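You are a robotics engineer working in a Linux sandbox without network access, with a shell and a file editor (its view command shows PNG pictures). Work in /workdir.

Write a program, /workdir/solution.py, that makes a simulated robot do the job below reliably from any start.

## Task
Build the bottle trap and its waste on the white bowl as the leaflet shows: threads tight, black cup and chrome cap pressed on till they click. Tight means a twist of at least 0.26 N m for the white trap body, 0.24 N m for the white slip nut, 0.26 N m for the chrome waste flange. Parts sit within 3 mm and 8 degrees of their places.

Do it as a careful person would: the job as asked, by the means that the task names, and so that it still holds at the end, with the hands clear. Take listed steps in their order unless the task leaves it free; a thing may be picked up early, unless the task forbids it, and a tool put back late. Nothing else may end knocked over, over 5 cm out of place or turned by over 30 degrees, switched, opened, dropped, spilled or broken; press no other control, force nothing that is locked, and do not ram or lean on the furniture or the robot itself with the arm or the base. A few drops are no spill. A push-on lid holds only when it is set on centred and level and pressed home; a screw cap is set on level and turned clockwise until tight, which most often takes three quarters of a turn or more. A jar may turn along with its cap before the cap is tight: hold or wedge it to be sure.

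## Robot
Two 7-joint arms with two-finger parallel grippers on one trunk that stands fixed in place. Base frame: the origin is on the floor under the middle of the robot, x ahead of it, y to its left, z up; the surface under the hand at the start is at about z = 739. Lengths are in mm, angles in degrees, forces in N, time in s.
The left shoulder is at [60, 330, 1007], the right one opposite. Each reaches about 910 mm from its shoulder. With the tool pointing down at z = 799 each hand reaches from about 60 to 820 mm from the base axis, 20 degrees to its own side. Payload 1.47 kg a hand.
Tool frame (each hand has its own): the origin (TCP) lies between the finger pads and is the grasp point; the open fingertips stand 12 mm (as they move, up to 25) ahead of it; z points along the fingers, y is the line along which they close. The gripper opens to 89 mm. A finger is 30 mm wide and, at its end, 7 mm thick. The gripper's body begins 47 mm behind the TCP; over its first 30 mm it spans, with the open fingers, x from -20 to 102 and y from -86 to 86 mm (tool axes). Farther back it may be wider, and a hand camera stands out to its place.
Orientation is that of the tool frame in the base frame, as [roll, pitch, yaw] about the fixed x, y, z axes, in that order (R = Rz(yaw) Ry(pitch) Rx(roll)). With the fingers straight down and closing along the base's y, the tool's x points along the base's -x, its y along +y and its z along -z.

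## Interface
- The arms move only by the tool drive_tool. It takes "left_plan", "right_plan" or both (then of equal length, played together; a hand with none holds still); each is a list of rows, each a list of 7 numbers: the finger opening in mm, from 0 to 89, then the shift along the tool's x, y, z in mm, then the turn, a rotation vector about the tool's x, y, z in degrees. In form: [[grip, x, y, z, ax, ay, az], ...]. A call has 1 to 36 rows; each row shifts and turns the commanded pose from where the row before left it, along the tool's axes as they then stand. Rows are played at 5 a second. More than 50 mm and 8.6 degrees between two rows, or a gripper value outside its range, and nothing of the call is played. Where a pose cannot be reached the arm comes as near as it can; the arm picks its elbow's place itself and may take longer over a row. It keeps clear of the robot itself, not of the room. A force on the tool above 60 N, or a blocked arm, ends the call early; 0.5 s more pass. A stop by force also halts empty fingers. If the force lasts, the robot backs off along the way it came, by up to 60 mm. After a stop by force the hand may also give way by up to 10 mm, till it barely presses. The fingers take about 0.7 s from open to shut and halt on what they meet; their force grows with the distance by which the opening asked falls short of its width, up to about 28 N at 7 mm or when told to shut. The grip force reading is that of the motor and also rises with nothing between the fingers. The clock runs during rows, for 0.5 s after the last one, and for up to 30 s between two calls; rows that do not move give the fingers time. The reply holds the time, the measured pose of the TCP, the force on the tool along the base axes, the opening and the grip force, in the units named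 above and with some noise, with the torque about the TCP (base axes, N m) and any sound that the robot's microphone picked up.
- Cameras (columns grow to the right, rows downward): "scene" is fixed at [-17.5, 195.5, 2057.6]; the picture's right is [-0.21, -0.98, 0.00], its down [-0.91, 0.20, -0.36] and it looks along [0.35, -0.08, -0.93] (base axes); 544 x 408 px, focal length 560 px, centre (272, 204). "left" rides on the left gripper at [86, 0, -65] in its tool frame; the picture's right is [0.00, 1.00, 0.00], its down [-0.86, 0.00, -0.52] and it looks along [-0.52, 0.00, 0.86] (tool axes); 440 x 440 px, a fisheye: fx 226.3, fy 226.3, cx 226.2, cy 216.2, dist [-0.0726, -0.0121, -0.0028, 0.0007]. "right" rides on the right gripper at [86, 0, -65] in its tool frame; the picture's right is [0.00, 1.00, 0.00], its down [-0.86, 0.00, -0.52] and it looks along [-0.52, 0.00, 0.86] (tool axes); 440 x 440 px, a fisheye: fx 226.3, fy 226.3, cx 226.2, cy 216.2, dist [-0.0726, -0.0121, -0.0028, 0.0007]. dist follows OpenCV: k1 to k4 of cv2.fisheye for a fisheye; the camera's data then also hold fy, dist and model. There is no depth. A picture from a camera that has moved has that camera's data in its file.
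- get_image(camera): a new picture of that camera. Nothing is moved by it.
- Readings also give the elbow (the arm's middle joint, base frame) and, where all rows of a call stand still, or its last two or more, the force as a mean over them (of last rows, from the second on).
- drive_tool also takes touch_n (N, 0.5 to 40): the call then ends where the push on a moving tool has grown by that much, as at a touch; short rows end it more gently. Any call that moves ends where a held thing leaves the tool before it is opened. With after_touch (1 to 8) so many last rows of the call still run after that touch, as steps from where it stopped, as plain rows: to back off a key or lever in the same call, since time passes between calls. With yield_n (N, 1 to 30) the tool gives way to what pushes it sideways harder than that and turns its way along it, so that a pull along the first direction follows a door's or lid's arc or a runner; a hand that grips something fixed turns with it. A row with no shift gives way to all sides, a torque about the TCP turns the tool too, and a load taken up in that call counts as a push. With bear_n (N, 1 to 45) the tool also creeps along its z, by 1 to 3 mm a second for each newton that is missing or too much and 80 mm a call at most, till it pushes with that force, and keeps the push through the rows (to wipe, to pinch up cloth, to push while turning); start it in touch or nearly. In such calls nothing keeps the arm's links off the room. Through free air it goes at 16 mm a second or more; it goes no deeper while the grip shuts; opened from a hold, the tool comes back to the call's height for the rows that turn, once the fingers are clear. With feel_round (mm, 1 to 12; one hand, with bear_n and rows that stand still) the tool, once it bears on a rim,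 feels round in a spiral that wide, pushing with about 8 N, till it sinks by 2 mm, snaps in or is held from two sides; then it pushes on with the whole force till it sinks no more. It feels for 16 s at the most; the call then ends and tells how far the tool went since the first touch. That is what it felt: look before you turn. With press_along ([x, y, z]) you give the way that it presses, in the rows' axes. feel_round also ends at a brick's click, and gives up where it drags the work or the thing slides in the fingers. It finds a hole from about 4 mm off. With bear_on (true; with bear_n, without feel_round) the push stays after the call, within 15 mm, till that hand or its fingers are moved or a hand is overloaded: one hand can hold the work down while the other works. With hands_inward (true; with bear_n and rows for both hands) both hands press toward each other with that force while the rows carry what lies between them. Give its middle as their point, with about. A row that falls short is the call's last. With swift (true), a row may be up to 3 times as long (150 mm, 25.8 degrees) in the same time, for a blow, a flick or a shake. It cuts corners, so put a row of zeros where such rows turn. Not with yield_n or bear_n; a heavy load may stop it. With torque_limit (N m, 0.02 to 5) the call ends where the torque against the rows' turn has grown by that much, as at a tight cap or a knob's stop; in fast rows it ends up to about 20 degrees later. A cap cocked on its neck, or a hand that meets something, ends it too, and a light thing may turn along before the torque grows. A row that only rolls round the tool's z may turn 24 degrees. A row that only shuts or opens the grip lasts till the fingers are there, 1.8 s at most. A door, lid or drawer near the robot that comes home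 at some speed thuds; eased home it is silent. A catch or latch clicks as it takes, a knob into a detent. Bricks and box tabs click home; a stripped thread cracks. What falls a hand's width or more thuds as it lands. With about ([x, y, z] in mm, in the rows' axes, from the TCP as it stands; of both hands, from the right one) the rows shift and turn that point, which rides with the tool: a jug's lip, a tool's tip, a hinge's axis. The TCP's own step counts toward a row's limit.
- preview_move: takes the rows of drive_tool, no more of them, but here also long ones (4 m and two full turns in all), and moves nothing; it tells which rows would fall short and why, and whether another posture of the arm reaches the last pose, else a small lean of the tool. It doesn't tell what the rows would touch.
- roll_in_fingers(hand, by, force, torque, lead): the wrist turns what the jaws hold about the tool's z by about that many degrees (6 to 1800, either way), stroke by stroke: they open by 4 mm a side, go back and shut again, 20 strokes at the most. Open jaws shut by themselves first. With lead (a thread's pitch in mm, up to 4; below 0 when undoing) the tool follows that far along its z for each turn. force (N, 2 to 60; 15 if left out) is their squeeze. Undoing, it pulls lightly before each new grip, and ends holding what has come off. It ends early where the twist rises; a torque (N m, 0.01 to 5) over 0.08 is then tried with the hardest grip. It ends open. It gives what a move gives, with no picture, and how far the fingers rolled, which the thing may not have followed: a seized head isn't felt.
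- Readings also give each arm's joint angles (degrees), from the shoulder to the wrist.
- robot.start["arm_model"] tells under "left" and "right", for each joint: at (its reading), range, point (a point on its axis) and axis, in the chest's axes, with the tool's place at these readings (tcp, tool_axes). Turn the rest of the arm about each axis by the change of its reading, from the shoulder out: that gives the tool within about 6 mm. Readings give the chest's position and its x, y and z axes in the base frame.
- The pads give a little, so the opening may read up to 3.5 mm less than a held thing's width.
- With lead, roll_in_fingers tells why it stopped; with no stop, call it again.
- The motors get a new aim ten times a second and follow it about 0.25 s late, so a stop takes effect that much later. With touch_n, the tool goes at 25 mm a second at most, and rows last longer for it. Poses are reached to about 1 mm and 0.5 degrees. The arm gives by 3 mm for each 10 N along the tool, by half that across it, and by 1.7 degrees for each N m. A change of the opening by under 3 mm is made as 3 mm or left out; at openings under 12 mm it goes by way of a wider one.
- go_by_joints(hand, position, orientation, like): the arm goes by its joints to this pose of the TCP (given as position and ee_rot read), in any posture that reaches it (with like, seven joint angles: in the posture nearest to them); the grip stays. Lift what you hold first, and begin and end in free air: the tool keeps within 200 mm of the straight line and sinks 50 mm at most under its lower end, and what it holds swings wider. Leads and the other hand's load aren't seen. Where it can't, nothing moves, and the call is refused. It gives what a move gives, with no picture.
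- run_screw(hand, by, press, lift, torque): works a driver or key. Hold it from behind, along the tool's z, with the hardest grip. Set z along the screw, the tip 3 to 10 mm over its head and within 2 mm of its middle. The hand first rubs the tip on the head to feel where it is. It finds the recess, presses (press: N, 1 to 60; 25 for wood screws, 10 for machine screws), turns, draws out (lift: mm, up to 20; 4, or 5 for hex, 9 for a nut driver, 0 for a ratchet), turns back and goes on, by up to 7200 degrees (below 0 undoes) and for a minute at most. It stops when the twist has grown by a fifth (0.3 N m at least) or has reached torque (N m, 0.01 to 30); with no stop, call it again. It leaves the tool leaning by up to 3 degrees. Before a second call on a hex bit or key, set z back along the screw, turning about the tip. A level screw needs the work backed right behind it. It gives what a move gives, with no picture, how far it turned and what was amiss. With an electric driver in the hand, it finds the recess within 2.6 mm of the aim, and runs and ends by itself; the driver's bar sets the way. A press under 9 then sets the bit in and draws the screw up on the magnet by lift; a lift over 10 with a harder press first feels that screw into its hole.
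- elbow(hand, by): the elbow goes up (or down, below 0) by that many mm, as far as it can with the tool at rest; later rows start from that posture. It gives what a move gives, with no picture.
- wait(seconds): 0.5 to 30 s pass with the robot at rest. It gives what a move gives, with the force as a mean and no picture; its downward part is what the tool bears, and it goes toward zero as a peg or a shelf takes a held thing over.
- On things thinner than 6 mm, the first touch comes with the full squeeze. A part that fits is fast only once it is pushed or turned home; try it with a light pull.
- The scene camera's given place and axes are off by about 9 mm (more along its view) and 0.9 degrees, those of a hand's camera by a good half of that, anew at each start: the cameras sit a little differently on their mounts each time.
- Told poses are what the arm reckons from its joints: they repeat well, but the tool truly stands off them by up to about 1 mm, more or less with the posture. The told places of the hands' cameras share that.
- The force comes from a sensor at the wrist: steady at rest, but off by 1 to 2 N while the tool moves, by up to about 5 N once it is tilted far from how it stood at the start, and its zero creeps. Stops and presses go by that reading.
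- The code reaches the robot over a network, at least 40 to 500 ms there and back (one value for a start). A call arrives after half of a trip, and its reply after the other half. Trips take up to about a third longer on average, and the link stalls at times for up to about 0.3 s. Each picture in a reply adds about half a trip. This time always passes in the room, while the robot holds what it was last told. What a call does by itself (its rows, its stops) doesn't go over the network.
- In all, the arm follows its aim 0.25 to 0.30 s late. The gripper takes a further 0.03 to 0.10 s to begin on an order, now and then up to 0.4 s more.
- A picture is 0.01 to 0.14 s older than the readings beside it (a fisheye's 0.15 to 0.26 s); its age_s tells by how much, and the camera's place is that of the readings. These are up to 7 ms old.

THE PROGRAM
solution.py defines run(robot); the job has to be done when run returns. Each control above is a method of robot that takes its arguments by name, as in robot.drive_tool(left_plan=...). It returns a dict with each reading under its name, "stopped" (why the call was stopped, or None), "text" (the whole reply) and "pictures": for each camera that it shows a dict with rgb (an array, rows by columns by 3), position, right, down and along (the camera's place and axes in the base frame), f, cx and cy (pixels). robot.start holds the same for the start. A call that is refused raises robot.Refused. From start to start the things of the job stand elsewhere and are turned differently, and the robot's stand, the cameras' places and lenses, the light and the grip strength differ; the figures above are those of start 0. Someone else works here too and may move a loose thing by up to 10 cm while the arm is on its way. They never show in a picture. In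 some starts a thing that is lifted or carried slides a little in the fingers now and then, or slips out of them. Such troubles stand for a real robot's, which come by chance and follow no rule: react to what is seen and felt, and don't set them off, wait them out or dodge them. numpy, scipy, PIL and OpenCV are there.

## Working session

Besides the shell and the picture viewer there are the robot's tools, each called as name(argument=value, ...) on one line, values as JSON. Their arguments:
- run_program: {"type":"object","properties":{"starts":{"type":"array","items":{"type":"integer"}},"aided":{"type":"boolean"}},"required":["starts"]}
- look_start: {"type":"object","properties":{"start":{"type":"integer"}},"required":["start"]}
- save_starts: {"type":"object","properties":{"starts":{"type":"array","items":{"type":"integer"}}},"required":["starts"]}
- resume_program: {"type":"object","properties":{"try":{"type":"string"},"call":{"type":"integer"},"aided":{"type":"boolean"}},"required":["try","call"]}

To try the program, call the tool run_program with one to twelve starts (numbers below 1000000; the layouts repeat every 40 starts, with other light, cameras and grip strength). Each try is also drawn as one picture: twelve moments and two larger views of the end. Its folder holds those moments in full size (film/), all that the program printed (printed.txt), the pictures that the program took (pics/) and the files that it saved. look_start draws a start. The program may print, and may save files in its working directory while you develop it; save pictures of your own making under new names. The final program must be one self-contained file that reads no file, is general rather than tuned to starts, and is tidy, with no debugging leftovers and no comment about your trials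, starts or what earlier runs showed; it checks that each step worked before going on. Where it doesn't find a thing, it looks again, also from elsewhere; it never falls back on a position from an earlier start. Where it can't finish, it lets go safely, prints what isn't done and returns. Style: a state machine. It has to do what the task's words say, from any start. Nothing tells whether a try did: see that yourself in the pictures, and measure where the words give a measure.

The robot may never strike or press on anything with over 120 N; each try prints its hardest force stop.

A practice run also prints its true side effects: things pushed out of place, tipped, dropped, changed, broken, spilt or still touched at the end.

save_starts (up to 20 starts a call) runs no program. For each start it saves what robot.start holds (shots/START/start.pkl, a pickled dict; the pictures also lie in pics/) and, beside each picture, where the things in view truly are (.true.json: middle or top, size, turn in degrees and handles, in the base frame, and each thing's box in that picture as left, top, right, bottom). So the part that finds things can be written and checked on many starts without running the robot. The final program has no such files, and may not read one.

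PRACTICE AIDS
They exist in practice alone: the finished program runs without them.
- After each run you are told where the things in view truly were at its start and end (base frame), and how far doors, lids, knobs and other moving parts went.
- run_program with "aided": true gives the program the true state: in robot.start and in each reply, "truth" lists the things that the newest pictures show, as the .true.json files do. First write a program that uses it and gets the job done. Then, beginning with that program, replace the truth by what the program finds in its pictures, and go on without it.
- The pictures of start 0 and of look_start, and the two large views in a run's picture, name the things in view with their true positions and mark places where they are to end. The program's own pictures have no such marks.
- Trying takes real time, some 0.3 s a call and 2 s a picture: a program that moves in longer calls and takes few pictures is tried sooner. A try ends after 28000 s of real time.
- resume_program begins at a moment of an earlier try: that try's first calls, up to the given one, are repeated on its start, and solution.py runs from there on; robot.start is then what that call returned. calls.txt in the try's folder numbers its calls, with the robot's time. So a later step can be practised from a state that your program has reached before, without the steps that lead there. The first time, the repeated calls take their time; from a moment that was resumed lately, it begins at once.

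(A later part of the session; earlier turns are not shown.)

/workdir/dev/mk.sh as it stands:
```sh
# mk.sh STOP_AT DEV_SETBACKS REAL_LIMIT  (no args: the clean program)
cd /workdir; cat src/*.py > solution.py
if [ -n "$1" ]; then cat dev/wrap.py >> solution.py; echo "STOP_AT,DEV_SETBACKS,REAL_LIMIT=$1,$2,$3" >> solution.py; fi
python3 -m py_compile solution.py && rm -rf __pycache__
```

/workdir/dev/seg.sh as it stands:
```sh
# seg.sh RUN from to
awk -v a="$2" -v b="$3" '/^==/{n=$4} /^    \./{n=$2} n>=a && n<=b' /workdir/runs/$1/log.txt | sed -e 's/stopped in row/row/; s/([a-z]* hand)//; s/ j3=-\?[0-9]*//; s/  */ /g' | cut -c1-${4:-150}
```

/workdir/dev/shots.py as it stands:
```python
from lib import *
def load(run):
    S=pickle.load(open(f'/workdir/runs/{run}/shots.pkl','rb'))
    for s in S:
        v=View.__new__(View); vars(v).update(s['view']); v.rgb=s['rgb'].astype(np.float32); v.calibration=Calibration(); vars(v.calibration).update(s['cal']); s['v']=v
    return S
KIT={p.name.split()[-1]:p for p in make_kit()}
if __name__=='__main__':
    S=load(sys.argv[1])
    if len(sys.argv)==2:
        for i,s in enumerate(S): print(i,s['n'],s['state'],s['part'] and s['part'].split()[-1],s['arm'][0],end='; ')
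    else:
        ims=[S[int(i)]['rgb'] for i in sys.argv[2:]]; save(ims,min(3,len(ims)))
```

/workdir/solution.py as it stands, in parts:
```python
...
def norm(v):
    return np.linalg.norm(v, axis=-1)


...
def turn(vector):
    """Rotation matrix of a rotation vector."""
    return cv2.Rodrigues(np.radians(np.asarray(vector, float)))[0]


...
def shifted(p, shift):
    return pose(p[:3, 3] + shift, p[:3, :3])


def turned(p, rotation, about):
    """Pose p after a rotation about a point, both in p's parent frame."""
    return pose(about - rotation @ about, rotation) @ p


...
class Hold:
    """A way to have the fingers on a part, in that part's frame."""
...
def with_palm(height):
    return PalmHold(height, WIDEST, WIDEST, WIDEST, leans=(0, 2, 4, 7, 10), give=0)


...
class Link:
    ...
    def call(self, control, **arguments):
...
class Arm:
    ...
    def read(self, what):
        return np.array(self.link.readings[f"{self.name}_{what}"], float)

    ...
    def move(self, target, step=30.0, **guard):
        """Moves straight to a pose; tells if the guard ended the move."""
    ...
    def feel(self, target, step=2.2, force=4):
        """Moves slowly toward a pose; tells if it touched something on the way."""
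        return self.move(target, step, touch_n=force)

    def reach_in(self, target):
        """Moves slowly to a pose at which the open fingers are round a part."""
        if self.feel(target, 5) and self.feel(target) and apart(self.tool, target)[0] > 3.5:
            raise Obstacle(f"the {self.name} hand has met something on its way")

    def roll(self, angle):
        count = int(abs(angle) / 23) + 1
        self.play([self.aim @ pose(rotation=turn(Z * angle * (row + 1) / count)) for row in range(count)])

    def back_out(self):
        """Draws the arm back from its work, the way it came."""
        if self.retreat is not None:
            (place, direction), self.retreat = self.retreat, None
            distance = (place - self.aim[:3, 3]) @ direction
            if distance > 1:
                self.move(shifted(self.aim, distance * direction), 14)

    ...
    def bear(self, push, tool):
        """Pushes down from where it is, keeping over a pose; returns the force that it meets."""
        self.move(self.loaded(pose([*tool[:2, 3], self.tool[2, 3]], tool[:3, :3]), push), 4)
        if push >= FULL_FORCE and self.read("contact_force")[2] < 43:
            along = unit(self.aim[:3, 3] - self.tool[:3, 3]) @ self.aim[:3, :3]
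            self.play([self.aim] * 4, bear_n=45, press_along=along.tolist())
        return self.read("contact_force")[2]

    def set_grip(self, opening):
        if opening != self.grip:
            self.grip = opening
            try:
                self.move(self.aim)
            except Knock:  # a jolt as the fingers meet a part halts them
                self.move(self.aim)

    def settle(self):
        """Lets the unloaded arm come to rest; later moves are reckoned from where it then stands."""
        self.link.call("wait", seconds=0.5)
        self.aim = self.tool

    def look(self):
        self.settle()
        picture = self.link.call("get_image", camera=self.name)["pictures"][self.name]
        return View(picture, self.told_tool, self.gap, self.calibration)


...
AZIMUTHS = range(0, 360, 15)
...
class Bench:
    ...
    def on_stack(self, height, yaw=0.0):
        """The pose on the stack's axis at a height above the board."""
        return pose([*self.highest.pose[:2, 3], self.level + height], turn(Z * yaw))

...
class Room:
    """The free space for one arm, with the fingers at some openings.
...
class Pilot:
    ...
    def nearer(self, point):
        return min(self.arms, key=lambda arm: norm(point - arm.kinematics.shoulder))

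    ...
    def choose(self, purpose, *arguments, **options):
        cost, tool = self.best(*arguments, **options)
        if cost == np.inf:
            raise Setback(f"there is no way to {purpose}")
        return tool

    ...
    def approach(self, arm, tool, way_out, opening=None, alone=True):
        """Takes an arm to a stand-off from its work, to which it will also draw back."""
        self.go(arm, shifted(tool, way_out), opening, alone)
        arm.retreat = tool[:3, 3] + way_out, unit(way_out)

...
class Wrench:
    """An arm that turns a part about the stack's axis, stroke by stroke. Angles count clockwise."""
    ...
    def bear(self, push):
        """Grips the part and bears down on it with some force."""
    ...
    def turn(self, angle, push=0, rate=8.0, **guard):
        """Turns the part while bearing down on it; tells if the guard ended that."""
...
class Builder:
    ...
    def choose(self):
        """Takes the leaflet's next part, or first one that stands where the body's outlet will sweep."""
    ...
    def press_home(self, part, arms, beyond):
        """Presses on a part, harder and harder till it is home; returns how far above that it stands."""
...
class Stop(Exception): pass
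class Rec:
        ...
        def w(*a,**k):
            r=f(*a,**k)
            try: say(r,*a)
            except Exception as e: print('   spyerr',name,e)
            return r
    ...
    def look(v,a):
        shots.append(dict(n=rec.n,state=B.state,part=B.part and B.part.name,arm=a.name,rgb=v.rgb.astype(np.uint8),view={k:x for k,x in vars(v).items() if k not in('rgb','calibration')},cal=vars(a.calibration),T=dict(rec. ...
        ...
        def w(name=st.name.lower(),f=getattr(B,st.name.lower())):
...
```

```bash
cd /workdir/dev; cat > exp_b.py <<'EOF'
def EXPERIMENT(B,rec):
    pipe=B.bench.kit[3]; P=lambda *a:print('EXP',*a,file=sys.__stdout__)
    yaws=lambda:np.array([rec.T[p.name]['yaw'] for p in (B.body,pipe)])
    def test(tag,h):
        t=h.aim; h.look(); y0=yaws(); h.move(turned(t,turn(Z*5),B.bench.on_stack(0)[:3,3]),2); h.look(); y1=yaws(); h.move(t,2)
        P(tag,rec.n,'body,pipe',y0,'turned by',y1-y0)
    de=Wrench.descend
    def descend(w): test('gripped',w.arm.mate); de(w)
    Wrench.descend=descend
    re_=Wrench.release
    def release(w):
        was=w.push is not None; re_(w)
        if was: test('stroke %.0f'%w.part.turned,w.arm.mate)
    Wrench.release=release
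    tu=Wrench.turn
    def turn_(w,angle,push=0,rate=8.0,**g):
        if rate==2.5: w.release()
        return tu(w,angle,push,rate,**g)
    Wrench.turn=turn_
    nip=Wrench.nip
    def nip_(w,*a): w.release(); return nip(w,*a)
    Wrench.nip=nip_
    def stop(): raise Stop('exp')
    B.check=stop
EOF
sh mk.sh 9 6 3000; python3 rs.py 058_start3032:594; cat exp_b.py >> ../solution.py
python3 - <<'EOF'
import pickle
S=pickle.load(open('/workdir/runs/040_start1016/shots.pkl','rb'))
for s in S:
    if 480<s['n']<560: print(s['n'],s['state'],[(k.split()[-1],v['yaw'],v['tilt']) for k,v in s['T'].items() if k.split()[-1] in('body','pipe','cup','gasket')])
EOF
```

```text
058_start3032 screw 982.8
483 check [('pipe', -170.0, 0), ('gasket', 133.0, 0), ('body', -91.0, 0), ('cup', 132.0, 0)]
486 check [('pipe', -170.0, 0), ('gasket', 133.0, 0), ('body', -91.0, 0), ('cup', 132.0, 0)]
490 locate [('pipe', -170.0, 0), ('gasket', 133.0, 0), ('body', -91.0, 0), ('cup', 132.0, 0)]
493 locate [('pipe', -170.0, 0), ('gasket', 133.0, 0), ('body', -91.0, 0), ('cup', 132.0, 0)]
497 grasp [('pipe', -170.0, 0), ('gasket', 133.0, 0), ('body', -91.0, 0), ('cup', 132.0, 0)]
503 grasp [('pipe', -170.0, 0), ('gasket', 133.0, 0), ('body', -91.0, 0), ('cup', 132.0, 0)]
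508 set_on [('pipe', -170.0, 0), ('gasket', 173.0, 0), ('body', -91.0, 0), ('cup', 132.0, 0)]
515 check [('pipe', 168.0, 0), ('gasket', 164.0, 0), ('body', -94.0, 0), ('cup', 110.0, 0)]
518 check [('pipe', 168.0, 0), ('gasket', 164.0, 0), ('body', -94.0, 0), ('cup', 110.0, 0)]
522 locate [('pipe', 168.0, 0), ('gasket', 164.0, 0), ('body', -94.0, 0), ('cup', 110.0, 0)]
525 locate [('pipe', 168.0, 0), ('gasket', 164.0, 0), ('body', -94.0, 0), ('cup', 110.0, 0)]
529 grasp [('pipe', 168.0, 0), ('gasket', 164.0, 0), ('body', -94.0, 0), ('cup', 110.0, 0)]
534 grasp [('pipe', 168.0, 0), ('gasket', 164.0, 0), ('body', -94.0, 0), ('cup', 110.0, 0)]
539 set_on [('pipe', 168.0, 0), ('gasket', 164.0, 0), ('body', -94.0, 0), ('cup', 110.0, 0)]
```

resume_program(try="058_start3032", call=594, aided=true)

```text
start 3032: the program ran to its end; ended at 1123 s after 90 calls; force stops 0; side effects: none; picture: runs/059_start3032/film.png
truly, at the start (base frame, mm): green bowl seal middle [294.0, -8.0, 745.0], turned -98.0 degrees; grey inlet pipe middle [317.0, 97.0, 788.0], turned -137.0 degrees; blue cone washer middle [378.0, 258.0, 745.0], turned -109.0 degrees; yellow basin gasket middle [312.0, -406.0, 737.0], turned 103.0 degrees; teal hair catcher middle [303.0, -285.0, 763.0], turned -108.0 degrees; white trap body middle [526.0, 280.0, 764.0], turned -38.0 degrees; white slip nut middle [240.0, -134.0, 748.0], turned -104.0 degrees; black waste cup middle [500.0, -120.0, 764.0], turned 65.0 degrees; chrome waste flange middle [393.0, -174.0, 757.0], turned -13.0 degrees; chrome waste cap middle [412.0, -284.0, 750.0], turned 99.0 degrees; white trap bowl middle [448.0, -19.0, 769.0], turned -91.0 degrees; trap parts board middle [403.0, -19.0, 744.0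], turned -91.0 degrees; trap leaflet middle [721.0, -38.0, 864.0], turned -85.0 degrees
truly, at the end (base frame, mm): grey inlet pipe middle [448.0, -21.0, 886.0], turned 79.0 degrees; yellow basin gasket middle [448.0, -21.0, 963.0], turned 141.0 degrees; teal hair catcher middle [303.0, -286.0, 763.0], turned -108.0 degrees; white trap body middle [447.0, -34.0, 827.0], turned -91.0 degrees; white slip nut middle [447.0, -21.0, 869.0], turned 36.0 degrees; black waste cup middle [448.0, -21.0, 939.0], turned 103.0 degrees; chrome waste flange middle [448.0, -21.0, 959.0], turned -45.0 degrees; chrome waste cap middle [412.0, -285.0, 750.0], turned 99.0 degrees; white trap bowl middle [447.0, -21.0, 769.0], turned -163.0 degrees; trap parts board middle [403.0, -20.0, 744.0], turned -91.0 degrees; trap leaflet middle [721.0, -38.0, 864.0], turned -85.0 degrees
EXP gripped 606 body,pipe [-91.  86.] turned by [5. 5.]
EXP stroke 288 618 body,pipe [-91.  86.] turned by [5. 5.]
EXP stroke 576 630 body,pipe [-91.  86.] turned by [5. 5.]
EXP stroke 864 642 body,pipe [-91.  86.] turned by [2. 5.]
EXP stroke 1060 654 body,pipe [-90.  86.] turned by [1. 5.]
EXP stroke 1121 665 body,pipe [-90.  86.] turned by [0. 5.]
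EXP stroke 1130 680 body,pipe [-91.  80.] turned by [0. 5.]
exp built 7 t=1122 real=637
```

```bash
cd /workdir/dev; sh seg.sh 059_start3032 598 656 130 | head -60
```

```text
 . 598 992s l go<approach J [488.3 20.6 948.8] F [-0.2 -0.1 -0.7] Tz 0.02 g 70.0 dq2
 . 599 995s l reach_in<screw_held 10 [455.6 -12.7 939.2] F [-0.2 -0.4 -0.5] Tz -0.01 g 70.0 
 . 600 996s l set_grip<screw_held 1 [455.7 -12.5 939.1] F [-0.3 -0.3 -0.5] Tz 0.01 g 47.6 
 . 603 999s l test<descend 1 [455.3 -10.9 939. ] F [ 0.2 -0.9 2.4] Tz -0.04 g 47.6 
 . 606 1001s l test<descend 1 [455.6 -12.3 938.9] F [ 0.1 -0.6 3.1] Tz 0.01 g 47.6 
 . 607 1003s r reach_in<descend 7 [447.4 -21.2 996. ] F [ 0.7 0.2 -0.2] Tz 0.02 g 69.2 
 twist 0.02 turned 0
 . 608 1005s r set_grip<bear 1 [447.5 -21.1 997.1] F [0.9 0.5 0. ] Tz 0.01 g 58.0 
 . 609 1006s r bear<turn 1 [447.4 -21.1 997. ] F [ 0.4 -0.1 5.7] Tz 0.01 g 58.0 
 . 610 1014s r turn<turn_ 36 [447.4 -20.9 995.1] F [1.5 0.2 3.4] Tz 0.03 g 58.0 
 . 611 1015s r bear<release 1 [447.4 -21. 995.1] F [1.3 0.6 0. ] Tz -0.02 g 58.0 
 . 612 1016s r set_grip<release 1 [447.3 -21. 995.1] F [ 0.8 0.3 -0.2] Tz 0.00 g 70.0 
 . 615 1018s l test<release 1 [455.5 -10.9 938.8] F [ 0.3 -1.3 3.6] Tz -0.10 g 47.6 
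 . 618 1020s l test<release 1 [455.6 -11.9 939. ] F [ 0.4 -0.3 6.2] Tz 0.09 g 47.6 
 . 619 1024s r roll<go_round 13 [447.9 -21.3 995.6] F [ 1.1 0.6 -0.4] Tz 0.00 g 70.0 
 twist -0.02 turned 288
 . 620 1026s r set_grip<bear 1 [447.6 -20.8 996.1] F [ 0.8 0.4 -0.2] Tz -0.02 g 58.0 
 . 621 1026s r bear<turn 1 [447.6 -20.7 996. ] F [0.7 0.4 5.6] Tz -0.02 g 58.0 
 . 622 1038s r turn<turn_ 36 [447.5 -20.8 994.2] F [0.6 1.5 5. ] Tz 0.05 g 58.0 
 . 623 1039s r bear<release 2 [447.4 -20.7 994.2] F [0.8 0.5 0. ] Tz 0.02 g 58.0 
 . 624 1040s r set_grip<release 1 [447.6 -21.8 994.4] F [ 0.8 0.2 -0.3] Tz 0.00 g 70.0 
 . 627 1042s l test<release 1 [455.3 -12. 939. ] F [-0.4 -0.8 5.2] Tz -0.10 g 47.6 
 . 630 1045s l test<release 1 [455.4 -11.5 939. ] F [ 0. -0.5 5.2] Tz 0.06 g 47.6 
 . 631 1048s r roll<go_round 13 [447.7 -21.6 994.9] F [ 0.9 0.1 -0.4] Tz 0.00 g 70.0 
 twist -0.00 turned 576
 . 632 1050s r set_grip<bear 1 [447.6 -20.7 995.1] F [1.3 1.1 2. ] Tz -0.01 g 57.3 
 . 633 1051s r bear<turn 2 [447.7 -20.7 995.1] F [1. 1.7 7.5] Tz -0.03 g 57.3 
 . 634 1061s r turn<turn_ 36 [447.3 -20.6 992.7] F [0.9 1.9 5.9] Tz 0.04 g 56.8 
 . 635 1062s r bear<release 2 [447.3 -21. 992.8] F [0.6 2.6 0.6] Tz 0.01 g 56.8 
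 . 636 1063s r set_grip<release 1 [447.2 -21.1 992.8] F [ 0.7 0.3 -0.1] Tz 0.00 g 70.4 
 . 639 1065s l test<release 1 [455.3 -11.2 939. ] F [-0.5 -0.6 4.9] Tz -0.04 g 47.6 
 . 642 1068s l test<release 1 [456.2 -12.1 938.9] F [ 0.6 -0.1 7.3] Tz -0.01 g 47.6 
 . 643 1071s r roll<go_round 13 [447.3 -20.9 992.8] F [0.6 0.1 0. ] Tz 0.00 g 70.4 
 twist -0.00 turned 864
 . 644 1072s r set_grip<bear 1 [447.2 -21.1 992.7] F [ 1.1 0.1 -0.1] Tz -0.02 g 57.5 
 . 645 1074s r bear<turn 2 [447.1 -21.1 992.7] F [0.7 0.9 5.2] Tz 0.03 g 57.5 
 . 646 1079s r turn<turn_ 25 [448.1 -21.5 991.6] F [1.9 0. 5. ] Tz 0.04 g 57.5 
 . 647 1080s r bear<release 2 [448.1 -21.7 991.6] F [ 1.9 -0.2 0. ] Tz 0.02 g 57.5 
 . 648 1082s r set_grip<release 1 [447.6 -21.2 992.7] F [ 0.7 0.2 -0.4] Tz 0.00 g 69.6 
 . 651 1084s l test<release 1 [454.9 -11.8 938.8] F [ 0.2 -1. 6.5] Tz -0.05 g 47.6 
 . 654 1086s l test<release 1 [455.6 -12.2 938.9] F [ 0. -0.5 7.3] Tz -0.04 g 47.6 
 twist 0.00 turned 1060
 . 655 1088s r set_grip<bear 1 [447.4 -21. 992. ] F [ 1. 0.2 -0.1] Tz 0.03 g 57.5 
 . 656 1089s r bear<turn 2 [447.5 -20.8 991.9] F [ 1. -0.1 5.3] Tz 0.00 g 57.5 
```

```bash
cd /workdir/dev; cat > exp_c.py <<'EOF'
def EXPERIMENT(B,rec):
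    import dataclasses
    pipe=B.bench.kit[3]; fl=B.bench.kit[8]; P=lambda *a:print('EXP',*a,file=sys.__stdout__)
    if fl not in B.bench.stack: B.bench.stack.append(fl)
    a=B.pilot.nearer(B.bowl.middle); B.arm=a; hold=fl.twist
    z=lambda p:rec.T[p.name]['foot_top_z'][0]-B.bench.level
    def take():
        room=Room(B.bench,a,(hold.clear,),B.bench.stack); way=Z*45
        tool=B.pilot.choose('test',room,[B.bench.on_stack(fl.home)@hold.tool(az,0) for az in AZIMUTHS],way)
        B.pilot.approach(a,tool,way,hold.clear); a.reach_in(tool); a.look(); f0=a.read('contact_force')[2]; a.set_grip(0); return a.aim,f0
    def lift(tag,t,f0):
        a.move(shifted(t,Z*6),2); a.look(); fast=z(B.body)>46; P(tag,rec.n,'weight %.1f'%(f0-a.read('contact_force')[2]),'body %.0f pipe %.0f cup %.0f'%(z(B.body),z(pipe),z(B.cup))); a.move(t,2); return fast
    def leave(): a.set_grip(hold.clear); a.back_out()
    def press(forces,rest=fl.home):
        fl.press,fl.forces,fl.rest=with_palm(31.5),forces,rest
        try: P('pressed',B.press_home(fl,[a],5))
        except Setback as e: P(e)
    t,f0=take(); lift('first',t,f0); leave()
    press((47,50))
    t,f0=take()
    if not lift('after press',t,f0):
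        for h in (15,24,29,33):
            a.move(shifted(t,Z*h),3); met=a.feel(t); P('from',h,'stops at %.1f'%(a.tool[2,3]-t[2,3]))
            if a.tool[2,3]>t[2,3]+4: break
        a.retreat=t[:3,3]+Z*75,Z; leave(); press(pipe.forces,fl.home+30)
        t,f0=take()
        if not lift('after refit',t,f0): leave(); raise Stop('loose')
    for f,d in ((10,0),(20,0),(5,1),(5,2),(5,3),(10,1),(10,2),(10,3),(20,1),(20,2),(20,3)):
        s=shifted(t,X*d); a.move(s,2); a.bear(f,s); a.link.call('wait',seconds=0.5); F,T=a.read('contact_force'),a.read('wrist_torque'); a.bear(0,s); a.move(t,2)
        if not lift('f%d d%d F%s T%s'%(f,d,F,(T*100).round()),t,f0): break
    leave(); raise Stop('exp')
EOF
sh mk.sh 12 6 3000; python3 rs.py 055_start3032:728; cat exp_c.py >> ../solution.py
```

```text
055_start3032 aim_outlet 1214.0
```

resume_program(try="055_start3032", call=728, aided=true)

```text
start 3032: the program ran to its end; ended at 1319 s after 65 calls; force stops 0; side effects: none; picture: runs/060_start3032/film.png
truly, at the start (base frame, mm): green bowl seal middle [294.0, -8.0, 745.0], turned -98.0 degrees; grey inlet pipe middle [317.0, 97.0, 788.0], turned -137.0 degrees; blue cone washer middle [378.0, 258.0, 745.0], turned -109.0 degrees; yellow basin gasket middle [312.0, -406.0, 737.0], turned 103.0 degrees; teal hair catcher middle [303.0, -285.0, 763.0], turned -108.0 degrees; white trap body middle [526.0, 280.0, 764.0], turned -38.0 degrees; white slip nut middle [240.0, -134.0, 748.0], turned -104.0 degrees; black waste cup middle [500.0, -120.0, 764.0], turned 65.0 degrees; chrome waste flange middle [393.0, -174.0, 757.0], turned -13.0 degrees; chrome waste cap middle [412.0, -284.0, 750.0], turned 99.0 degrees; white trap bowl middle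 [448.0, -19.0, 769.0], turned -91.0 degrees; trap parts board middle [403.0, -19.0, 744.0], turned -91.0 degrees; trap leaflet middle [721.0, -38.0, 864.0], turned -85.0 degrees
truly, at the end (base frame, mm): grey inlet pipe middle [449.0, -22.0, 886.0], turned 75.0 degrees; yellow basin gasket middle [448.0, -21.0, 963.0], turned 133.0 degrees; teal hair catcher middle [303.0, -286.0, 763.0], turned -108.0 degrees; white trap body middle [447.0, -35.0, 827.0], turned -95.0 degrees; white slip nut middle [448.0, -21.0, 869.0], turned -11.0 degrees; black waste cup middle [449.0, -22.0, 939.0], turned 98.0 degrees; chrome waste flange middle [449.0, -22.0, 959.0], turned -52.0 degrees; chrome waste cap middle [412.0, -286.0, 750.0], turned 98.0 degrees; white trap bowl middle [448.0, -21.0, 769.0], turned -168.0 degrees; trap parts board middle [403.0, -20.0, 744.0], turned -91.0 degrees; trap leaflet middle [721.0, -38.0, 864.0], turned -85.0 degrees
EXP first 736 weight 1.7 body 44 pipe 103 cup 180
EXP pressed -0.3552232076990549
EXP after press 759 weight 1.6 body 44 pipe 104 cup 181
EXP from 15 stops at 0.4
EXP from 24 stops at 0.2
EXP from 29 stops at 0.0
EXP from 33 stops at 0.1
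EXP pressed 0.04477679230092235
EXP after refit 790 weight 1.5 body 44 pipe 103 cup 180
loose built 8 t=1319 real=170
```

```bash
cd /workdir/dev; sed -i 's/for h in (15,24,29,33):/for h in (38,45,55,75):/; s/a.retreat=t\[:3,3\]+Z\*75,Z/a.retreat=t[:3,3]+Z*85,Z/' exp_c.py; sh mk.sh 12 6 3000; python3 rs.py 055_start3032:728; cat exp_c.py >> ../solution.py
```

```text
055_start3032 aim_outlet 1214.0
```

resume_program(try="055_start3032", call=728, aided=true)

```text
start 3032: the program ran to its end; ended at 1337 s after 65 calls; force stops 0; side effects: none; picture: runs/061_start3032/film.png
truly, at the start (base frame, mm): green bowl seal middle [294.0, -8.0, 745.0], turned -98.0 degrees; grey inlet pipe middle [317.0, 97.0, 788.0], turned -137.0 degrees; blue cone washer middle [378.0, 258.0, 745.0], turned -109.0 degrees; yellow basin gasket middle [312.0, -406.0, 737.0], turned 103.0 degrees; teal hair catcher middle [303.0, -285.0, 763.0], turned -108.0 degrees; white trap body middle [526.0, 280.0, 764.0], turned -38.0 degrees; white slip nut middle [240.0, -134.0, 748.0], turned -104.0 degrees; black waste cup middle [500.0, -120.0, 764.0], turned 65.0 degrees; chrome waste flange middle [393.0, -174.0, 757.0], turned -13.0 degrees; chrome waste cap middle [412.0, -284.0, 750.0], turned 99.0 degrees; white trap bowl middle [448.0, -19.0, 769.0], turned -91.0 degrees; trap parts board middle [403.0, -19.0, 744.0], turned -91.0 degrees; trap leaflet middle [721.0, -38.0, 864.0], turned -85.0 degrees
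truly, at the end (base frame, mm): grey inlet pipe middle [448.0, -21.0, 886.0], turned 76.0 degrees; yellow basin gasket middle [448.0, -21.0, 963.0], turned 134.0 degrees; teal hair catcher middle [303.0, -286.0, 763.0], turned -108.0 degrees; white trap body middle [447.0, -35.0, 827.0], turned -95.0 degrees; white slip nut middle [448.0, -21.0, 869.0], turned -11.0 degrees; black waste cup middle [448.0, -22.0, 939.0], turned 99.0 degrees; chrome waste flange middle [448.0, -22.0, 959.0], turned -52.0 degrees; chrome waste cap middle [412.0, -286.0, 750.0], turned 98.0 degrees; white trap bowl middle [448.0, -21.0, 769.0], turned -168.0 degrees; trap parts board middle [403.0, -20.0, 744.0], turned -91.0 degrees; trap leaflet middle [721.0, -38.0, 864.0], turned -85.0 degrees
EXP first 736 weight 1.5 body 44 pipe 103 cup 180
EXP pressed -0.15522320769912312
EXP after press 759 weight 1.4 body 44 pipe 104 cup 181
EXP from 38 stops at 0.0
EXP from 45 stops at 0.3
EXP from 55 stops at 0.3
EXP from 75 stops at 0.3
EXP pressed -0.15522320769912312
EXP after refit 790 weight 1.6 body 44 pipe 103 cup 180
loose built 8 t=1337 real=228
```

```bash
cd /workdir/dev; cat > exp_d.py <<'EOF'
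def EXPERIMENT(B,rec):
    pipe=B.bench.kit[3]; P=lambda *a:print('EXP',*a,file=sys.__stdout__)
    a=B.pilot.nearer(B.bowl.middle); B.arm=a; hold=Hold(26,48.2,74,depth=10)
    z=lambda p:rec.T[p.name]['foot_top_z'][0]-B.bench.level
    room=Room(B.bench,a,(hold.clear,),B.bench.stack); way=Z*60
    tool=B.pilot.choose('test',room,[B.bench.on_stack(B.cup.home)@hold.tool(az,0) for az in AZIMUTHS],way)
    B.pilot.approach(a,tool,way,hold.clear); a.reach_in(tool); a.settle(); f0,t0=a.read('contact_force'),a.read('wrist_torque'); a.set_grip(0); t=a.aim
    def state():
        a.link.call('wait',seconds=0.5); F,T=a.read('contact_force')-f0,a.read('wrist_torque')-t0
        M=T+np.cross((a.tool[:3,3]-B.bench.on_stack(110)[:3,3])/1000,F); return 'F%s M%s'%(F,(M*100).round())
    def lift(tag):
        a.move(shifted(t,Z*6),3); a.link.call('wait',seconds=0.5); w=f0[2]-a.read('contact_force')[2]; fast=z(B.body)>45.5
        P(tag,'w %.1f'%w,'body %.0f pipe %.0f'%(z(B.body),z(pipe))); a.move(t,2)
        if z(pipe)-z(B.body)>56: a.set_grip(hold.clear); a.back_out(); raise Stop('loose')
    lift('first')
    for f,d,r in SERIES:
        s=shifted(t,t[:3,1]*d); a.move(s,2); a.bear(f,s)
        if r: a.roll(r)
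        tag=state()
        if r: a.roll(-r)
        a.bear(0,s); a.move(t,2); lift('f%d d%d r%d %s'%(f,d,r,tag))
    a.set_grip(hold.clear); a.back_out(); raise Stop('exp')
SERIES=((10,0,0),(5,0,10),(5,1,0),(5,2,0),(5,3,0),(10,0,10),(10,1,0),(10,2,0),(10,3,0),(5,5,0),(5,7,0),(18,0,0),(18,0,10),(18,2,0),(18,4,0),(18,7,0))
EOF
sh mk.sh 12 6 3000; python3 rs.py 058_start3032:536; cat exp_d.py >> ../solution.py
```

```text
058_start3032 choose 893.4
```

resume_program(try="058_start3032", call=536, aided=true)

```text
start 3032: the program ran to its end; ended at 1049 s after 135 calls; force stops 0; side effects: none; picture: runs/062_start3032/film.png
truly, at the start (base frame, mm): green bowl seal middle [294.0, -8.0, 745.0], turned -98.0 degrees; grey inlet pipe middle [317.0, 97.0, 788.0], turned -137.0 degrees; blue cone washer middle [378.0, 258.0, 745.0], turned -109.0 degrees; yellow basin gasket middle [312.0, -406.0, 737.0], turned 103.0 degrees; teal hair catcher middle [303.0, -285.0, 763.0], turned -108.0 degrees; white trap body middle [526.0, 280.0, 764.0], turned -38.0 degrees; white slip nut middle [240.0, -134.0, 748.0], turned -104.0 degrees; black waste cup middle [500.0, -120.0, 764.0], turned 65.0 degrees; chrome waste flange middle [393.0, -174.0, 757.0], turned -13.0 degrees; chrome waste cap middle [412.0, -284.0, 750.0], turned 99.0 degrees; white trap bowl middle [448.0, -19.0, 769.0], turned -91.0 degrees; trap parts board middle [403.0, -19.0, 744.0], turned -91.0 degrees; trap leaflet middle [721.0, -38.0, 864.0], turned -85.0 degrees
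truly, at the end (base frame, mm): grey inlet pipe middle [449.0, -21.0, 886.0], turned 91.0 degrees; blue cone washer middle [448.0, -21.0, 870.0], turned 110.0 degrees; yellow basin gasket middle [312.0, -406.0, 737.0], turned 103.0 degrees; teal hair catcher middle [303.0, -286.0, 763.0], turned -108.0 degrees; white trap body middle [449.0, -34.0, 827.0], turned -88.0 degrees; white slip nut middle [448.0, -20.0, 869.0], turned 39.0 degrees; black waste cup middle [449.0, -21.0, 939.0], turned 114.0 degrees; chrome waste flange middle [393.0, -175.0, 757.0], turned -13.0 degrees; chrome waste cap middle [412.0, -286.0, 750.0], turned 98.0 degrees; white trap bowl middle [448.0, -20.0, 769.0], turned -161.0 degrees; trap parts board middle [403.0, -20.0, 744.0], turned -91.0 degrees; trap leaflet middle [721.0, -38.0, 864.0], turned -85.0 degrees
EXP first w 1.4 body 49 pipe 104
EXP f10 d0 r0 F[ 0.2 -0.5  8.3] M[6. 2. 0.] w 1.4 body 49 pipe 103
EXP f5 d0 r10 F[-0.1 -0.8  3.9] M[12. -1.  1.] w 1.6 body 49 pipe 103
EXP f5 d1 r0 F[-0.4  0.2  3.8] M[-1.  0.  1.] w 1.4 body 49 pipe 103
EXP f5 d2 r0 F[-1.1  0.5  4.4] M[ 3. -0.  1.] w 1.3 body 49 pipe 103
EXP f5 d3 r0 F[-1.5  0.   4.8] M[ 8. -3. -0.] w 1.4 body 49 pipe 103
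EXP f10 d0 r10 F[0.1 0.4 8.1] M[-9.  0.  1.] w 0.2 body 44 pipe 103
EXP f10 d1 r0 F[-0.2 -0.3  8.1] M[  5. -11.   1.] w 0.2 body 44 pipe 103
EXP f10 d2 r0 F[-1.3  0.8  8.7] M[ -6. -13.   0.] w 0.3 body 44 pipe 104
EXP f10 d3 r0 F[-1.1  0.3  9.4] M[ -7. -11.   1.] w 0.2 body 44 pipe 104
EXP f5 d5 r0 F[-1.   1.2  4.7] M[-8.  6. -1.] w 0.1 body 44 pipe 104
EXP f5 d7 r0 F[-1.5  0.4  5. ] M[11.  9.  2.] w 0.2 body 44 pipe 104
EXP f18 d0 r0 F[ 0.4  0.2 15.2] M[-3. -1. -0.] w 0.2 body 44 pipe 104
EXP f18 d0 r10 F[ 0.  -0.3 14. ] M[ 2. -1.  1.] w 0.2 body 44 pipe 105
EXP f18 d2 r0 F[ 0.   0.5 13.7] M[-8.  2. -1.] w 0.0 body 44 pipe 105
EXP f18 d4 r0 F[-1.1 -0.3 11.1] M[ 1. -9. -1.] w 0.1 body 44 pipe 107
loose built 6 t=1049 real=448
```

```bash
cd /workdir/dev; sh seg.sh 062_start3032 575 596 130; cat > exp_e.py <<'EOF'
def EXPERIMENT(B,rec):
    pipe=B.bench.kit[3]; P=lambda *a,**k:print(*a,file=sys.__stdout__,**k)
    a=B.pilot.nearer(B.bowl.middle); B.arm=a; hold=Hold(26,48.2,74,depth=10)
    room=Room(B.bench,a,(hold.clear,),B.bench.stack); way=Z*60
    tool=B.pilot.choose('test',room,[B.bench.on_stack(B.cup.home)@hold.tool(az,0) for az in AZIMUTHS],way)
    B.pilot.approach(a,tool,way,hold.clear); a.reach_in(tool); a.settle(); a.set_grip(0); t=a.aim
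    rel=lambda:rec.T[pipe.name]['yaw']-rec.T[B.body.name]['yaw']
    def test(tag):
        r0=rel(); a.roll(7); r1=rel(); a.roll(-7); P(tag,'%.0fs'%rec.t,r1-r0,end='; ')
        if abs(r1-r0)>2: a.set_grip(hold.clear); a.back_out(); raise Stop('loose')
    for what,n in SERIES:
        for k in range(n):
            if what=='wait': a.link.call('wait',seconds=8)
            elif what=='lift': a.move(shifted(t,Z*6),3); a.link.call('wait',seconds=0.5); a.move(t,2)
            elif what=='side': a.move(shifted(t,t[:3,1]*3),2); a.move(t,2)
            elif what[0]=='r': a.bear(int(what[1:]),t); a.roll(10); a.roll(-10); a.bear(0,t); a.move(t,2)
            else: a.bear(int(what[1:]),t); a.bear(0,t); a.move(t,2)
            test(what)
    a.set_grip(hold.clear); a.back_out(); raise Stop('exp')
SERIES=(('wait',6),('side',5),('p5',4),('p10',5),('r10',5),('lift',12))
EOF
sh mk.sh 12 6 3000; python3 rs.py 058_start3032:536; cat exp_e.py >> ../solution.py
```

```text
 . 575 938s r lift<EXPERIMENT 3 [447.1 -20.8 970.7] F [ 0.6 0.5 -1.8] Tz 0.00 g 51.7 
 . 577 941s r lift<EXPERIMENT 3 [447.2 -21.2 964.7] F [ 0.8 0.3 -1.6] Tz 0.01 g 51.7 
 . 578 942s r EXPERIMENT<run 2 [449.3 -22.6 964.8] F [ 0. 0.8 -0.4] Tz 0.00 g 51.7 
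 . 579 943s r bear<EXPERIMENT 1 [448.8 -22.4 964.6] F [-0.4 0.4 4. ] Tz 0.00 g 51.7 
 . 581 945s r bear<EXPERIMENT 1 [449.3 -22.5 964.9] F [0. 0.7 0.2] Tz 0.01 g 51.7 
 . 582 946s r EXPERIMENT<run 2 [447.7 -21.4 964.5] F [ 1.5 0. -0.8] Tz 0.01 g 51.7 
 . 583 947s r lift<EXPERIMENT 3 [447.2 -21.2 970.5] F [ 0.6 0.7 -2. ] Tz 0.00 g 51.7 
 . 585 950s r lift<EXPERIMENT 3 [447.2 -21.6 964.8] F [ 0.6 0.1 -1.8] Tz 0.01 g 51.7 
 . 586 951s r EXPERIMENT<run 1 [447.3 -21.5 964.8] F [ 0.6 0.2 -1.1] Tz 0.01 g 51.7 
 . 587 952s r bear<EXPERIMENT 2 [447. -21.3 964.6] F [0.8 0.1 7.5] Tz 0.01 g 51.7 
 . 588 953s r roll<EXPERIMENT 1 [446.9 -21.5 964.6] F [0.9 0.7 7.7] Tz 0.06 g 51.7 
 . 590 955s r roll<EXPERIMENT 1 [447.1 -21.3 964.6] F [1.3 0.5 7.1] Tz -0.02 g 51.7 
 . 591 956s r bear<EXPERIMENT 2 [447.3 -21.3 964.7] F [ 0.5 0. -0.2] Tz 0.01 g 51.2 
 . 592 957s r EXPERIMENT<run 1 [447.3 -21.3 964.7] F [ 0.6 0.1 -0.3] Tz 0.01 g 51.2 
 . 593 958s r lift<EXPERIMENT 3 [447.5 -21. 970.9] F [ 1.1 0.6 -0.7] Tz 0.01 g 51.2 
 . 595 960s r lift<EXPERIMENT 3 [447.3 -21.1 964.9] F [ 0.5 0.3 -1.1] Tz 0.01 g 51.2 
 . 596 961s r EXPERIMENT<run 1 [447.7 -22.2 964.8] F [ 0.3 0.3 -0.4] Tz 0.01 g 51.2 
058_start3032 choose 893.4
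```

resume_program(try="058_start3032", call=536, aided=true)

```text
start 3032: the program ran to its end; ended at 974 s after 32 calls; force stops 0; side effects: none; picture: runs/063_start3032/film.png
truly, at the start (base frame, mm): green bowl seal middle [294.0, -8.0, 745.0], turned -98.0 degrees; grey inlet pipe middle [317.0, 97.0, 788.0], turned -137.0 degrees; blue cone washer middle [378.0, 258.0, 745.0], turned -109.0 degrees; yellow basin gasket middle [312.0, -406.0, 737.0], turned 103.0 degrees; teal hair catcher middle [303.0, -285.0, 763.0], turned -108.0 degrees; white trap body middle [526.0, 280.0, 764.0], turned -38.0 degrees; white slip nut middle [240.0, -134.0, 748.0], turned -104.0 degrees; black waste cup middle [500.0, -120.0, 764.0], turned 65.0 degrees; chrome waste flange middle [393.0, -174.0, 757.0], turned -13.0 degrees; chrome waste cap middle [412.0, -284.0, 750.0], turned 99.0 degrees; white trap bowl middle [448.0, -19.0, 769.0], turned -91.0 degrees; trap parts board middle [403.0, -19.0, 744.0], turned -91.0 degrees; trap leaflet middle [721.0, -38.0, 864.0], turned -85.0 degrees
truly, at the end (base frame, mm): grey inlet pipe middle [448.0, -21.0, 886.0], turned 86.0 degrees; yellow basin gasket middle [312.0, -406.0, 737.0], turned 103.0 degrees; teal hair catcher middle [303.0, -286.0, 763.0], turned -108.0 degrees; white trap body middle [448.0, -35.0, 827.0], turned -91.0 degrees; white slip nut middle [448.0, -21.0, 869.0], turned 36.0 degrees; black waste cup middle [448.0, -21.0, 939.0], turned 110.0 degrees; chrome waste flange middle [393.0, -175.0, 757.0], turned -13.0 degrees; chrome waste cap middle [412.0, -286.0, 750.0], turned 98.0 degrees; white trap bowl middle [448.0, -21.0, 769.0], turned -164.0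 degrees; trap parts board middle [403.0, -20.0, 744.0], turned -91.0 degrees; trap leaflet middle [721.0, -38.0, 864.0], turned -85.0 degrees
wait 911s 0.0; wait 922s 0.0; wait 932s 0.0; wait 942s 0.0; wait 953s 0.0; wait 963s 0.0; side 967s 0.0; side 971s -7.0; loose built 6 t=974 real=233
```

```bash
cd /workdir/dev; sh seg.sh 063_start3032 536 570 130; cat t53.py; python3 t53.py '055_*' | cut -c1-300
```

```text
== calibrate cup 536 893s real 0
 . 537 895s r go<approach J [ 447.5 -21.1 1024.5] F [ 0.5 0.5 -0.5] Tz 0.01 g 73.6 dq14
 . 538 898s r reach_in<EXPERIMENT 12 [447.4 -21. 964.1] F [ 0.8 0.4 -0.5] Tz 0.00 g 73.6 
 . 540 901s r set_grip<EXPERIMENT 1 [447.5 -20.9 964.5] F [ 0.7 0.2 -0.3] Tz 0.01 g 51.2 
 . 542 910s r roll<test 1 [447.5 -20.8 964.5] F [ 0.8 0.7 -0.4] Tz 0.02 g 51.2 
 . 543 911s r roll<test 1 [447.6 -21.2 964.5] F [ 0.7 0.4 -0.5] Tz -0.01 g 51.2 
 . 545 921s r roll<test 1 [447.5 -21. 964.5] F [ 0.4 0.2 -0.6] Tz 0.01 g 51.2 
 . 546 922s r roll<test 1 [447.7 -21.3 964.5] F [ 0.9 0.4 -0.2] Tz 0.00 g 51.2 
 . 548 931s r roll<test 1 [447.5 -21. 964.5] F [ 0.7 0.4 -0.5] Tz 0.00 g 51.2 
 . 549 932s r roll<test 1 [447.7 -21.3 964.5] F [ 0.6 0.7 -0.4] Tz 0.00 g 51.2 
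 . 551 941s r roll<test 1 [447.5 -21.1 964.5] F [ 0.6 0.2 -0.5] Tz 0.03 g 51.2 
 . 552 942s r roll<test 1 [447.6 -21.3 964.5] F [ 0.6 0.3 -0.5] Tz 0.01 g 51.2 
 . 554 952s r roll<test 1 [447.5 -21.2 964.5] F [ 0.4 0.3 -0.4] Tz 0.01 g 51.2 
 . 555 953s r roll<test 1 [447.6 -21.3 964.5] F [ 0.5 0.3 -0.6] Tz -0.01 g 51.2 
 . 557 962s r roll<test 1 [447.5 -21.3 964.5] F [ 0.6 0.3 -0.5] Tz 0.01 g 51.2 
 . 558 963s r roll<test 1 [447.6 -21.4 964.5] F [ 0.8 0.6 -0.4] Tz 0.02 g 51.2 
 . 559 964s r EXPERIMENT<run 2 [449.2 -22.5 964.6] F [-0.1 1.1 0.3] Tz 0.00 g 51.2 
 . 560 965s r EXPERIMENT<run 2 [447.6 -21.4 964.4] F [ 1.2 0.2 -0.5] Tz 0.00 g 51.2 
 . 561 966s r roll<test 1 [447.4 -21.1 964.3] F [ 0.5 0.5 -0.4] Tz 0.00 g 51.2 
 . 562 967s r roll<test 1 [447.4 -21.4 964.3] F [ 0.9 0.3 -0.4] Tz -0.02 g 51.2 
 . 563 968s r EXPERIMENT<run 2 [450. -22.8 964.5] F [ 0.3 0.7 -0.1] Tz 0.01 g 51.2 
 . 564 969s r EXPERIMENT<run 2 [447.8 -21.4 964.6] F [ 0.6 0.3 -0.4] Tz 0.00 g 51.2 
 . 565 970s r roll<test 1 [447.8 -21.2 964.6] F [ 0.7 -0.1 -0.4] Tz 0.00 g 51.2 
 . 566 971s r roll<test 1 [447.8 -21.3 964.5] F [ 0.9 0.3 -0.5] Tz 0.01 g 51.2 
 . 567 972s r set_grip<test 1 [447.8 -21.3 964.5] F [ 0.6 0.4 -0.2] Tz 0.00 g 74.3 
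 . 568 974s r back_out<test 5 [ 446.3 -20.9 1024.7] F [ 0.8 0.2 -0.5] Tz 0.00 g 74.3 
RESULT loose built 6 t=974 real=233 
import glob,re,sys,os
for g in sys.argv[1:]:
  for f in sorted(glob.glob('/workdir/runs/'+g+'/log.txt')):
    L=open(f).read().split('\n')
    for i,l in enumerate(L):
        if re.match(r'[A-Z_]+: .*(slipped out|seen in the fingers)',l):
            j=max(k for k in range(i) if 'set_grip<grasp' in L[k])
            P=lambda s:[float(x) for x in re.search(r'\[([^\]]*)\]',s)[1].split()]
            t=lambda s:int(re.search(r' (\d+)s ',s)[1])
            ev=[(t(s)-t(L[j]),s.split()[4],round(P(s)[2]-P(L[j])[2]),'L'*('left the' in s)+'T'*('thud' in s)) for s in L[j+1:i] if s.startswith('    .') and ('left the' in s or 'thud' in s) and ' F ' in s]
            nxt=[s.split()[1] for s in L[i:] if s.startswith('==')][:9]
            print(f.split('/')[3][1:].replace('_start','.'),l.split(': ')[0],re.search(r'(\w+) (has|isn)',l)[1],ev,' '.join(n[:5] for n in nxt))
55.3028 GRASP cap [(2, 'back_out<grasp', 47, 'L')] recov choos surve choos locat grasp set_o press check
```

```bash
cd /workdir/dev; cat > exp_f.py <<'EOF'
def EXPERIMENT(B,rec):
    pipe=B.bench.kit[3]; P=lambda *a,**k:print(*a,file=sys.__stdout__,**k)
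    a=B.pilot.nearer(B.bowl.middle); B.arm=a; hold=Hold(26,48.2,74,depth=10)
    room=Room(B.bench,a,(hold.clear,),B.bench.stack); way=Z*60
    tool=B.pilot.choose('test',room,[B.bench.on_stack(B.cup.home)@hold.tool(az,0) for az in AZIMUTHS],way)
    B.pilot.approach(a,tool,way,hold.clear); a.reach_in(tool); a.settle(); f0,t0=a.read('contact_force'),a.read('wrist_torque'); a.set_grip(0); t=a.aim
    rel=lambda:rec.T[pipe.name]['yaw']-rec.T[B.body.name]['yaw']
    def state():
        F,T=a.read('contact_force')-f0,a.read('wrist_torque')-t0
        M=T+np.cross((a.tool[:3,3]-B.bench.on_stack(110)[:3,3])/1000,F); return 'F%.1f/%.1f M%.2f t%d/%d/%d'%(norm(F[:2]),F[2],norm(M[:2]),*(rec.T[p.name]['tilt'] for p in (B.body,pipe,B.cup)))
    def test(tag):
        r0=rel(); a.roll(7); r1=rel(); a.roll(-7); P(tag,'%.0fs'%rec.t,r1-r0)
        if abs(r1-r0)>2: a.set_grip(hold.clear); a.back_out(); raise Stop('loose')
    for d in SERIES:
        a.move(shifted(t,t[:3,1]*d),2); s=state(); a.move(t,2); test('d%.1f %s'%(d,s))
    a.set_grip(hold.clear); a.back_out(); raise Stop('exp')
SERIES=(2,2,3,3,3,3,3,3,4,4,4,5,5,5,6,6,7,7,8,8)
EOF
sh mk.sh 12 6 3000; python3 rs.py 058_start3032:536; cat exp_f.py >> ../solution.py
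```

```text
058_start3032 choose 893.4
```

resume_program(try="058_start3032", call=536, aided=true)

```text
start 3032: the program ran to its end; ended at 939 s after 42 calls; force stops 0; side effects: none; picture: runs/064_start3032/film.png
truly, at the start (base frame, mm): green bowl seal middle [294.0, -8.0, 745.0], turned -98.0 degrees; grey inlet pipe middle [317.0, 97.0, 788.0], turned -137.0 degrees; blue cone washer middle [378.0, 258.0, 745.0], turned -109.0 degrees; yellow basin gasket middle [312.0, -406.0, 737.0], turned 103.0 degrees; teal hair catcher middle [303.0, -285.0, 763.0], turned -108.0 degrees; white trap body middle [526.0, 280.0, 764.0], turned -38.0 degrees; white slip nut middle [240.0, -134.0, 748.0], turned -104.0 degrees; black waste cup middle [500.0, -120.0, 764.0], turned 65.0 degrees; chrome waste flange middle [393.0, -174.0, 757.0], turned -13.0 degrees; chrome waste cap middle [412.0, -284.0, 750.0], turned 99.0 degrees; white trap bowl middle [448.0, -19.0, 769.0], turned -91.0 degrees; trap parts board middle [403.0, -19.0, 744.0], turned -91.0 degrees; trap leaflet middle [721.0, -38.0, 864.0], turned -85.0 degrees
truly, at the end (base frame, mm): grey inlet pipe middle [448.0, -21.0, 886.0], turned 86.0 degrees; yellow basin gasket middle [312.0, -406.0, 737.0], turned 103.0 degrees; teal hair catcher middle [303.0, -286.0, 763.0], turned -108.0 degrees; white trap body middle [448.0, -34.0, 827.0], turned -91.0 degrees; white slip nut middle [448.0, -20.0, 869.0], turned 36.0 degrees; black waste cup middle [448.0, -21.0, 939.0], turned 110.0 degrees; chrome waste flange middle [393.0, -175.0, 757.0], turned -13.0 degrees; chrome waste cap middle [412.0, -286.0, 750.0], turned 98.0 degrees; white trap bowl middle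 [448.0, -20.0, 769.0], turned -163.0 degrees; trap parts board middle [403.0, -20.0, 744.0], turned -91.0 degrees; trap leaflet middle [721.0, -38.0, 864.0], turned -85.0 degrees
d2.0 F0.9/0.4 M0.08 t0/0/0 904s 0.0
d2.0 F0.4/0.4 M0.10 t0/0/0 908s 0.0
d3.0 F0.8/0.2 M0.10 t0/0/0 912s 0.0
d3.0 F0.8/0.1 M0.08 t0/0/0 916s 0.0
d3.0 F1.3/0.0 M0.11 t0/0/0 920s 0.0
d3.0 F0.4/0.4 M0.11 t1/0/0 924s 0.0
d3.0 F0.8/0.8 M0.09 t0/0/0 928s 0.0
d3.0 F0.9/0.4 M0.10 t0/0/0 932s 0.0
d4.0 F1.0/0.8 M0.05 t1/0/0 936s -7.0
loose built 6 t=939 real=130
```

```bash
cd /workdir/dev; grep '^== choose' ../runs/058_start3032/log.txt | cut -c1-40 | tr '\n' ';'; sed -i 's/hold=Hold(26,48.2,74,depth=10)/part,hold=(B.cup,Hold(26,48.2,74,depth=10)) if B.cup in B.bench.stack else (pipe,pipe.holds[0])/; s/on_stack(B.cup.home)/on_stack(part.home)/; s/^SERIES=.*/SERIES=(2,3,3,4,4,5,5,6,6,7,8,9,10,12)/' exp_f.py; sh mk.sh 12 6 3000; python3 rs.py $(grep '^== choose' ../runs/058_start3032/log.txt | head -3 | awk '{print "058_start3032:" $4}'); cat exp_f.py >> ../solution.py
```

```text
== choose pipe 335 562s real 26;== choose washer 371 609s real 71;== choose nut 477 811s real 500;== choose cup 536 893s real 616;== choose gasket 569 943s real 661;== choose flange 658 1110s real 1165;058_start3032 choose 561.6
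058_start3032 choose 609.1
058_start3032 choose 811.2
```

resume_program(try="058_start3032", call=335, aided=true)

```text
start 3032: the program ran to its end; ended at 636 s after 62 calls; force stops 0; side effects: none; picture: runs/065_start3032/film.png
truly, at the start (base frame, mm): green bowl seal middle [294.0, -8.0, 745.0], turned -98.0 degrees; grey inlet pipe middle [317.0, 97.0, 788.0], turned -137.0 degrees; blue cone washer middle [378.0, 258.0, 745.0], turned -109.0 degrees; yellow basin gasket middle [312.0, -406.0, 737.0], turned 103.0 degrees; teal hair catcher middle [303.0, -285.0, 763.0], turned -108.0 degrees; white trap body middle [526.0, 280.0, 764.0], turned -38.0 degrees; white slip nut middle [240.0, -134.0, 748.0], turned -104.0 degrees; black waste cup middle [500.0, -120.0, 764.0], turned 65.0 degrees; chrome waste flange middle [393.0, -174.0, 757.0], turned -13.0 degrees; chrome waste cap middle [412.0, -284.0, 750.0], turned 99.0 degrees; white trap bowl middle [448.0, -19.0, 769.0], turned -91.0 degrees; trap parts board middle [403.0, -19.0, 744.0], turned -91.0 degrees; trap leaflet middle [721.0, -38.0, 864.0], turned -85.0 degrees
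truly, at the end (base frame, mm): grey inlet pipe middle [448.0, -21.0, 886.0], turned -135.0 degrees; blue cone washer middle [378.0, 256.0, 745.0], turned -109.0 degrees; yellow basin gasket middle [312.0, -406.0, 737.0], turned 103.0 degrees; teal hair catcher middle [303.0, -286.0, 763.0], turned -108.0 degrees; white trap body middle [457.0, -11.0, 827.0], turned 46.0 degrees; white slip nut middle [239.0, -135.0, 748.0], turned -104.0 degrees; black waste cup middle [500.0, -122.0, 764.0], turned 65.0 degrees; chrome waste flange middle [393.0, -175.0, 757.0], turned -13.0 degrees; chrome waste cap middle [412.0, -286.0, 750.0], turned 98.0 degrees; white trap bowl middle [448.0, -21.0, 769.0], turned -27.0 degrees; trap parts board middle [403.0, -21.0, 744.0], turned -91.0 degrees; trap leaflet middle [721.0, -38.0, 864.0], turned -85.0 degrees
d2.0 F0.6/0.1 M0.18 t0/0/0 572s 0.0
d3.0 F1.2/0.0 M0.14 t0/0/0 576s 0.0
d3.0 F1.2/0.1 M0.18 t0/0/0 580s -1.0
d4.0 F1.8/0.5 M0.20 t1/1/0 584s 0.0
d4.0 F1.8/0.7 M0.20 t1/1/0 588s 0.0
d5.0 F2.3/0.8 M0.20 t1/1/0 593s 0.0
d5.0 F1.4/0.6 M0.18 t1/1/0 597s 0.0
d6.0 F2.0/1.1 M0.22 t1/1/0 602s 0.0
d6.0 F2.3/0.6 M0.19 t1/1/0 607s 0.0
d7.0 F2.6/2.1 M0.20 t2/1/0 612s 0.0
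d8.0 F2.6/2.2 M0.25 t2/2/0 616s 1.0
d9.0 F3.0/2.7 M0.24 t2/2/0 622s 0.0
d10.0 F3.0/2.5 M0.32 t3/2/0 627s 1.0
d12.0 F3.5/2.8 M0.40 t3/2/0 633s 0.0
exp built 3 t=636 real=205
```

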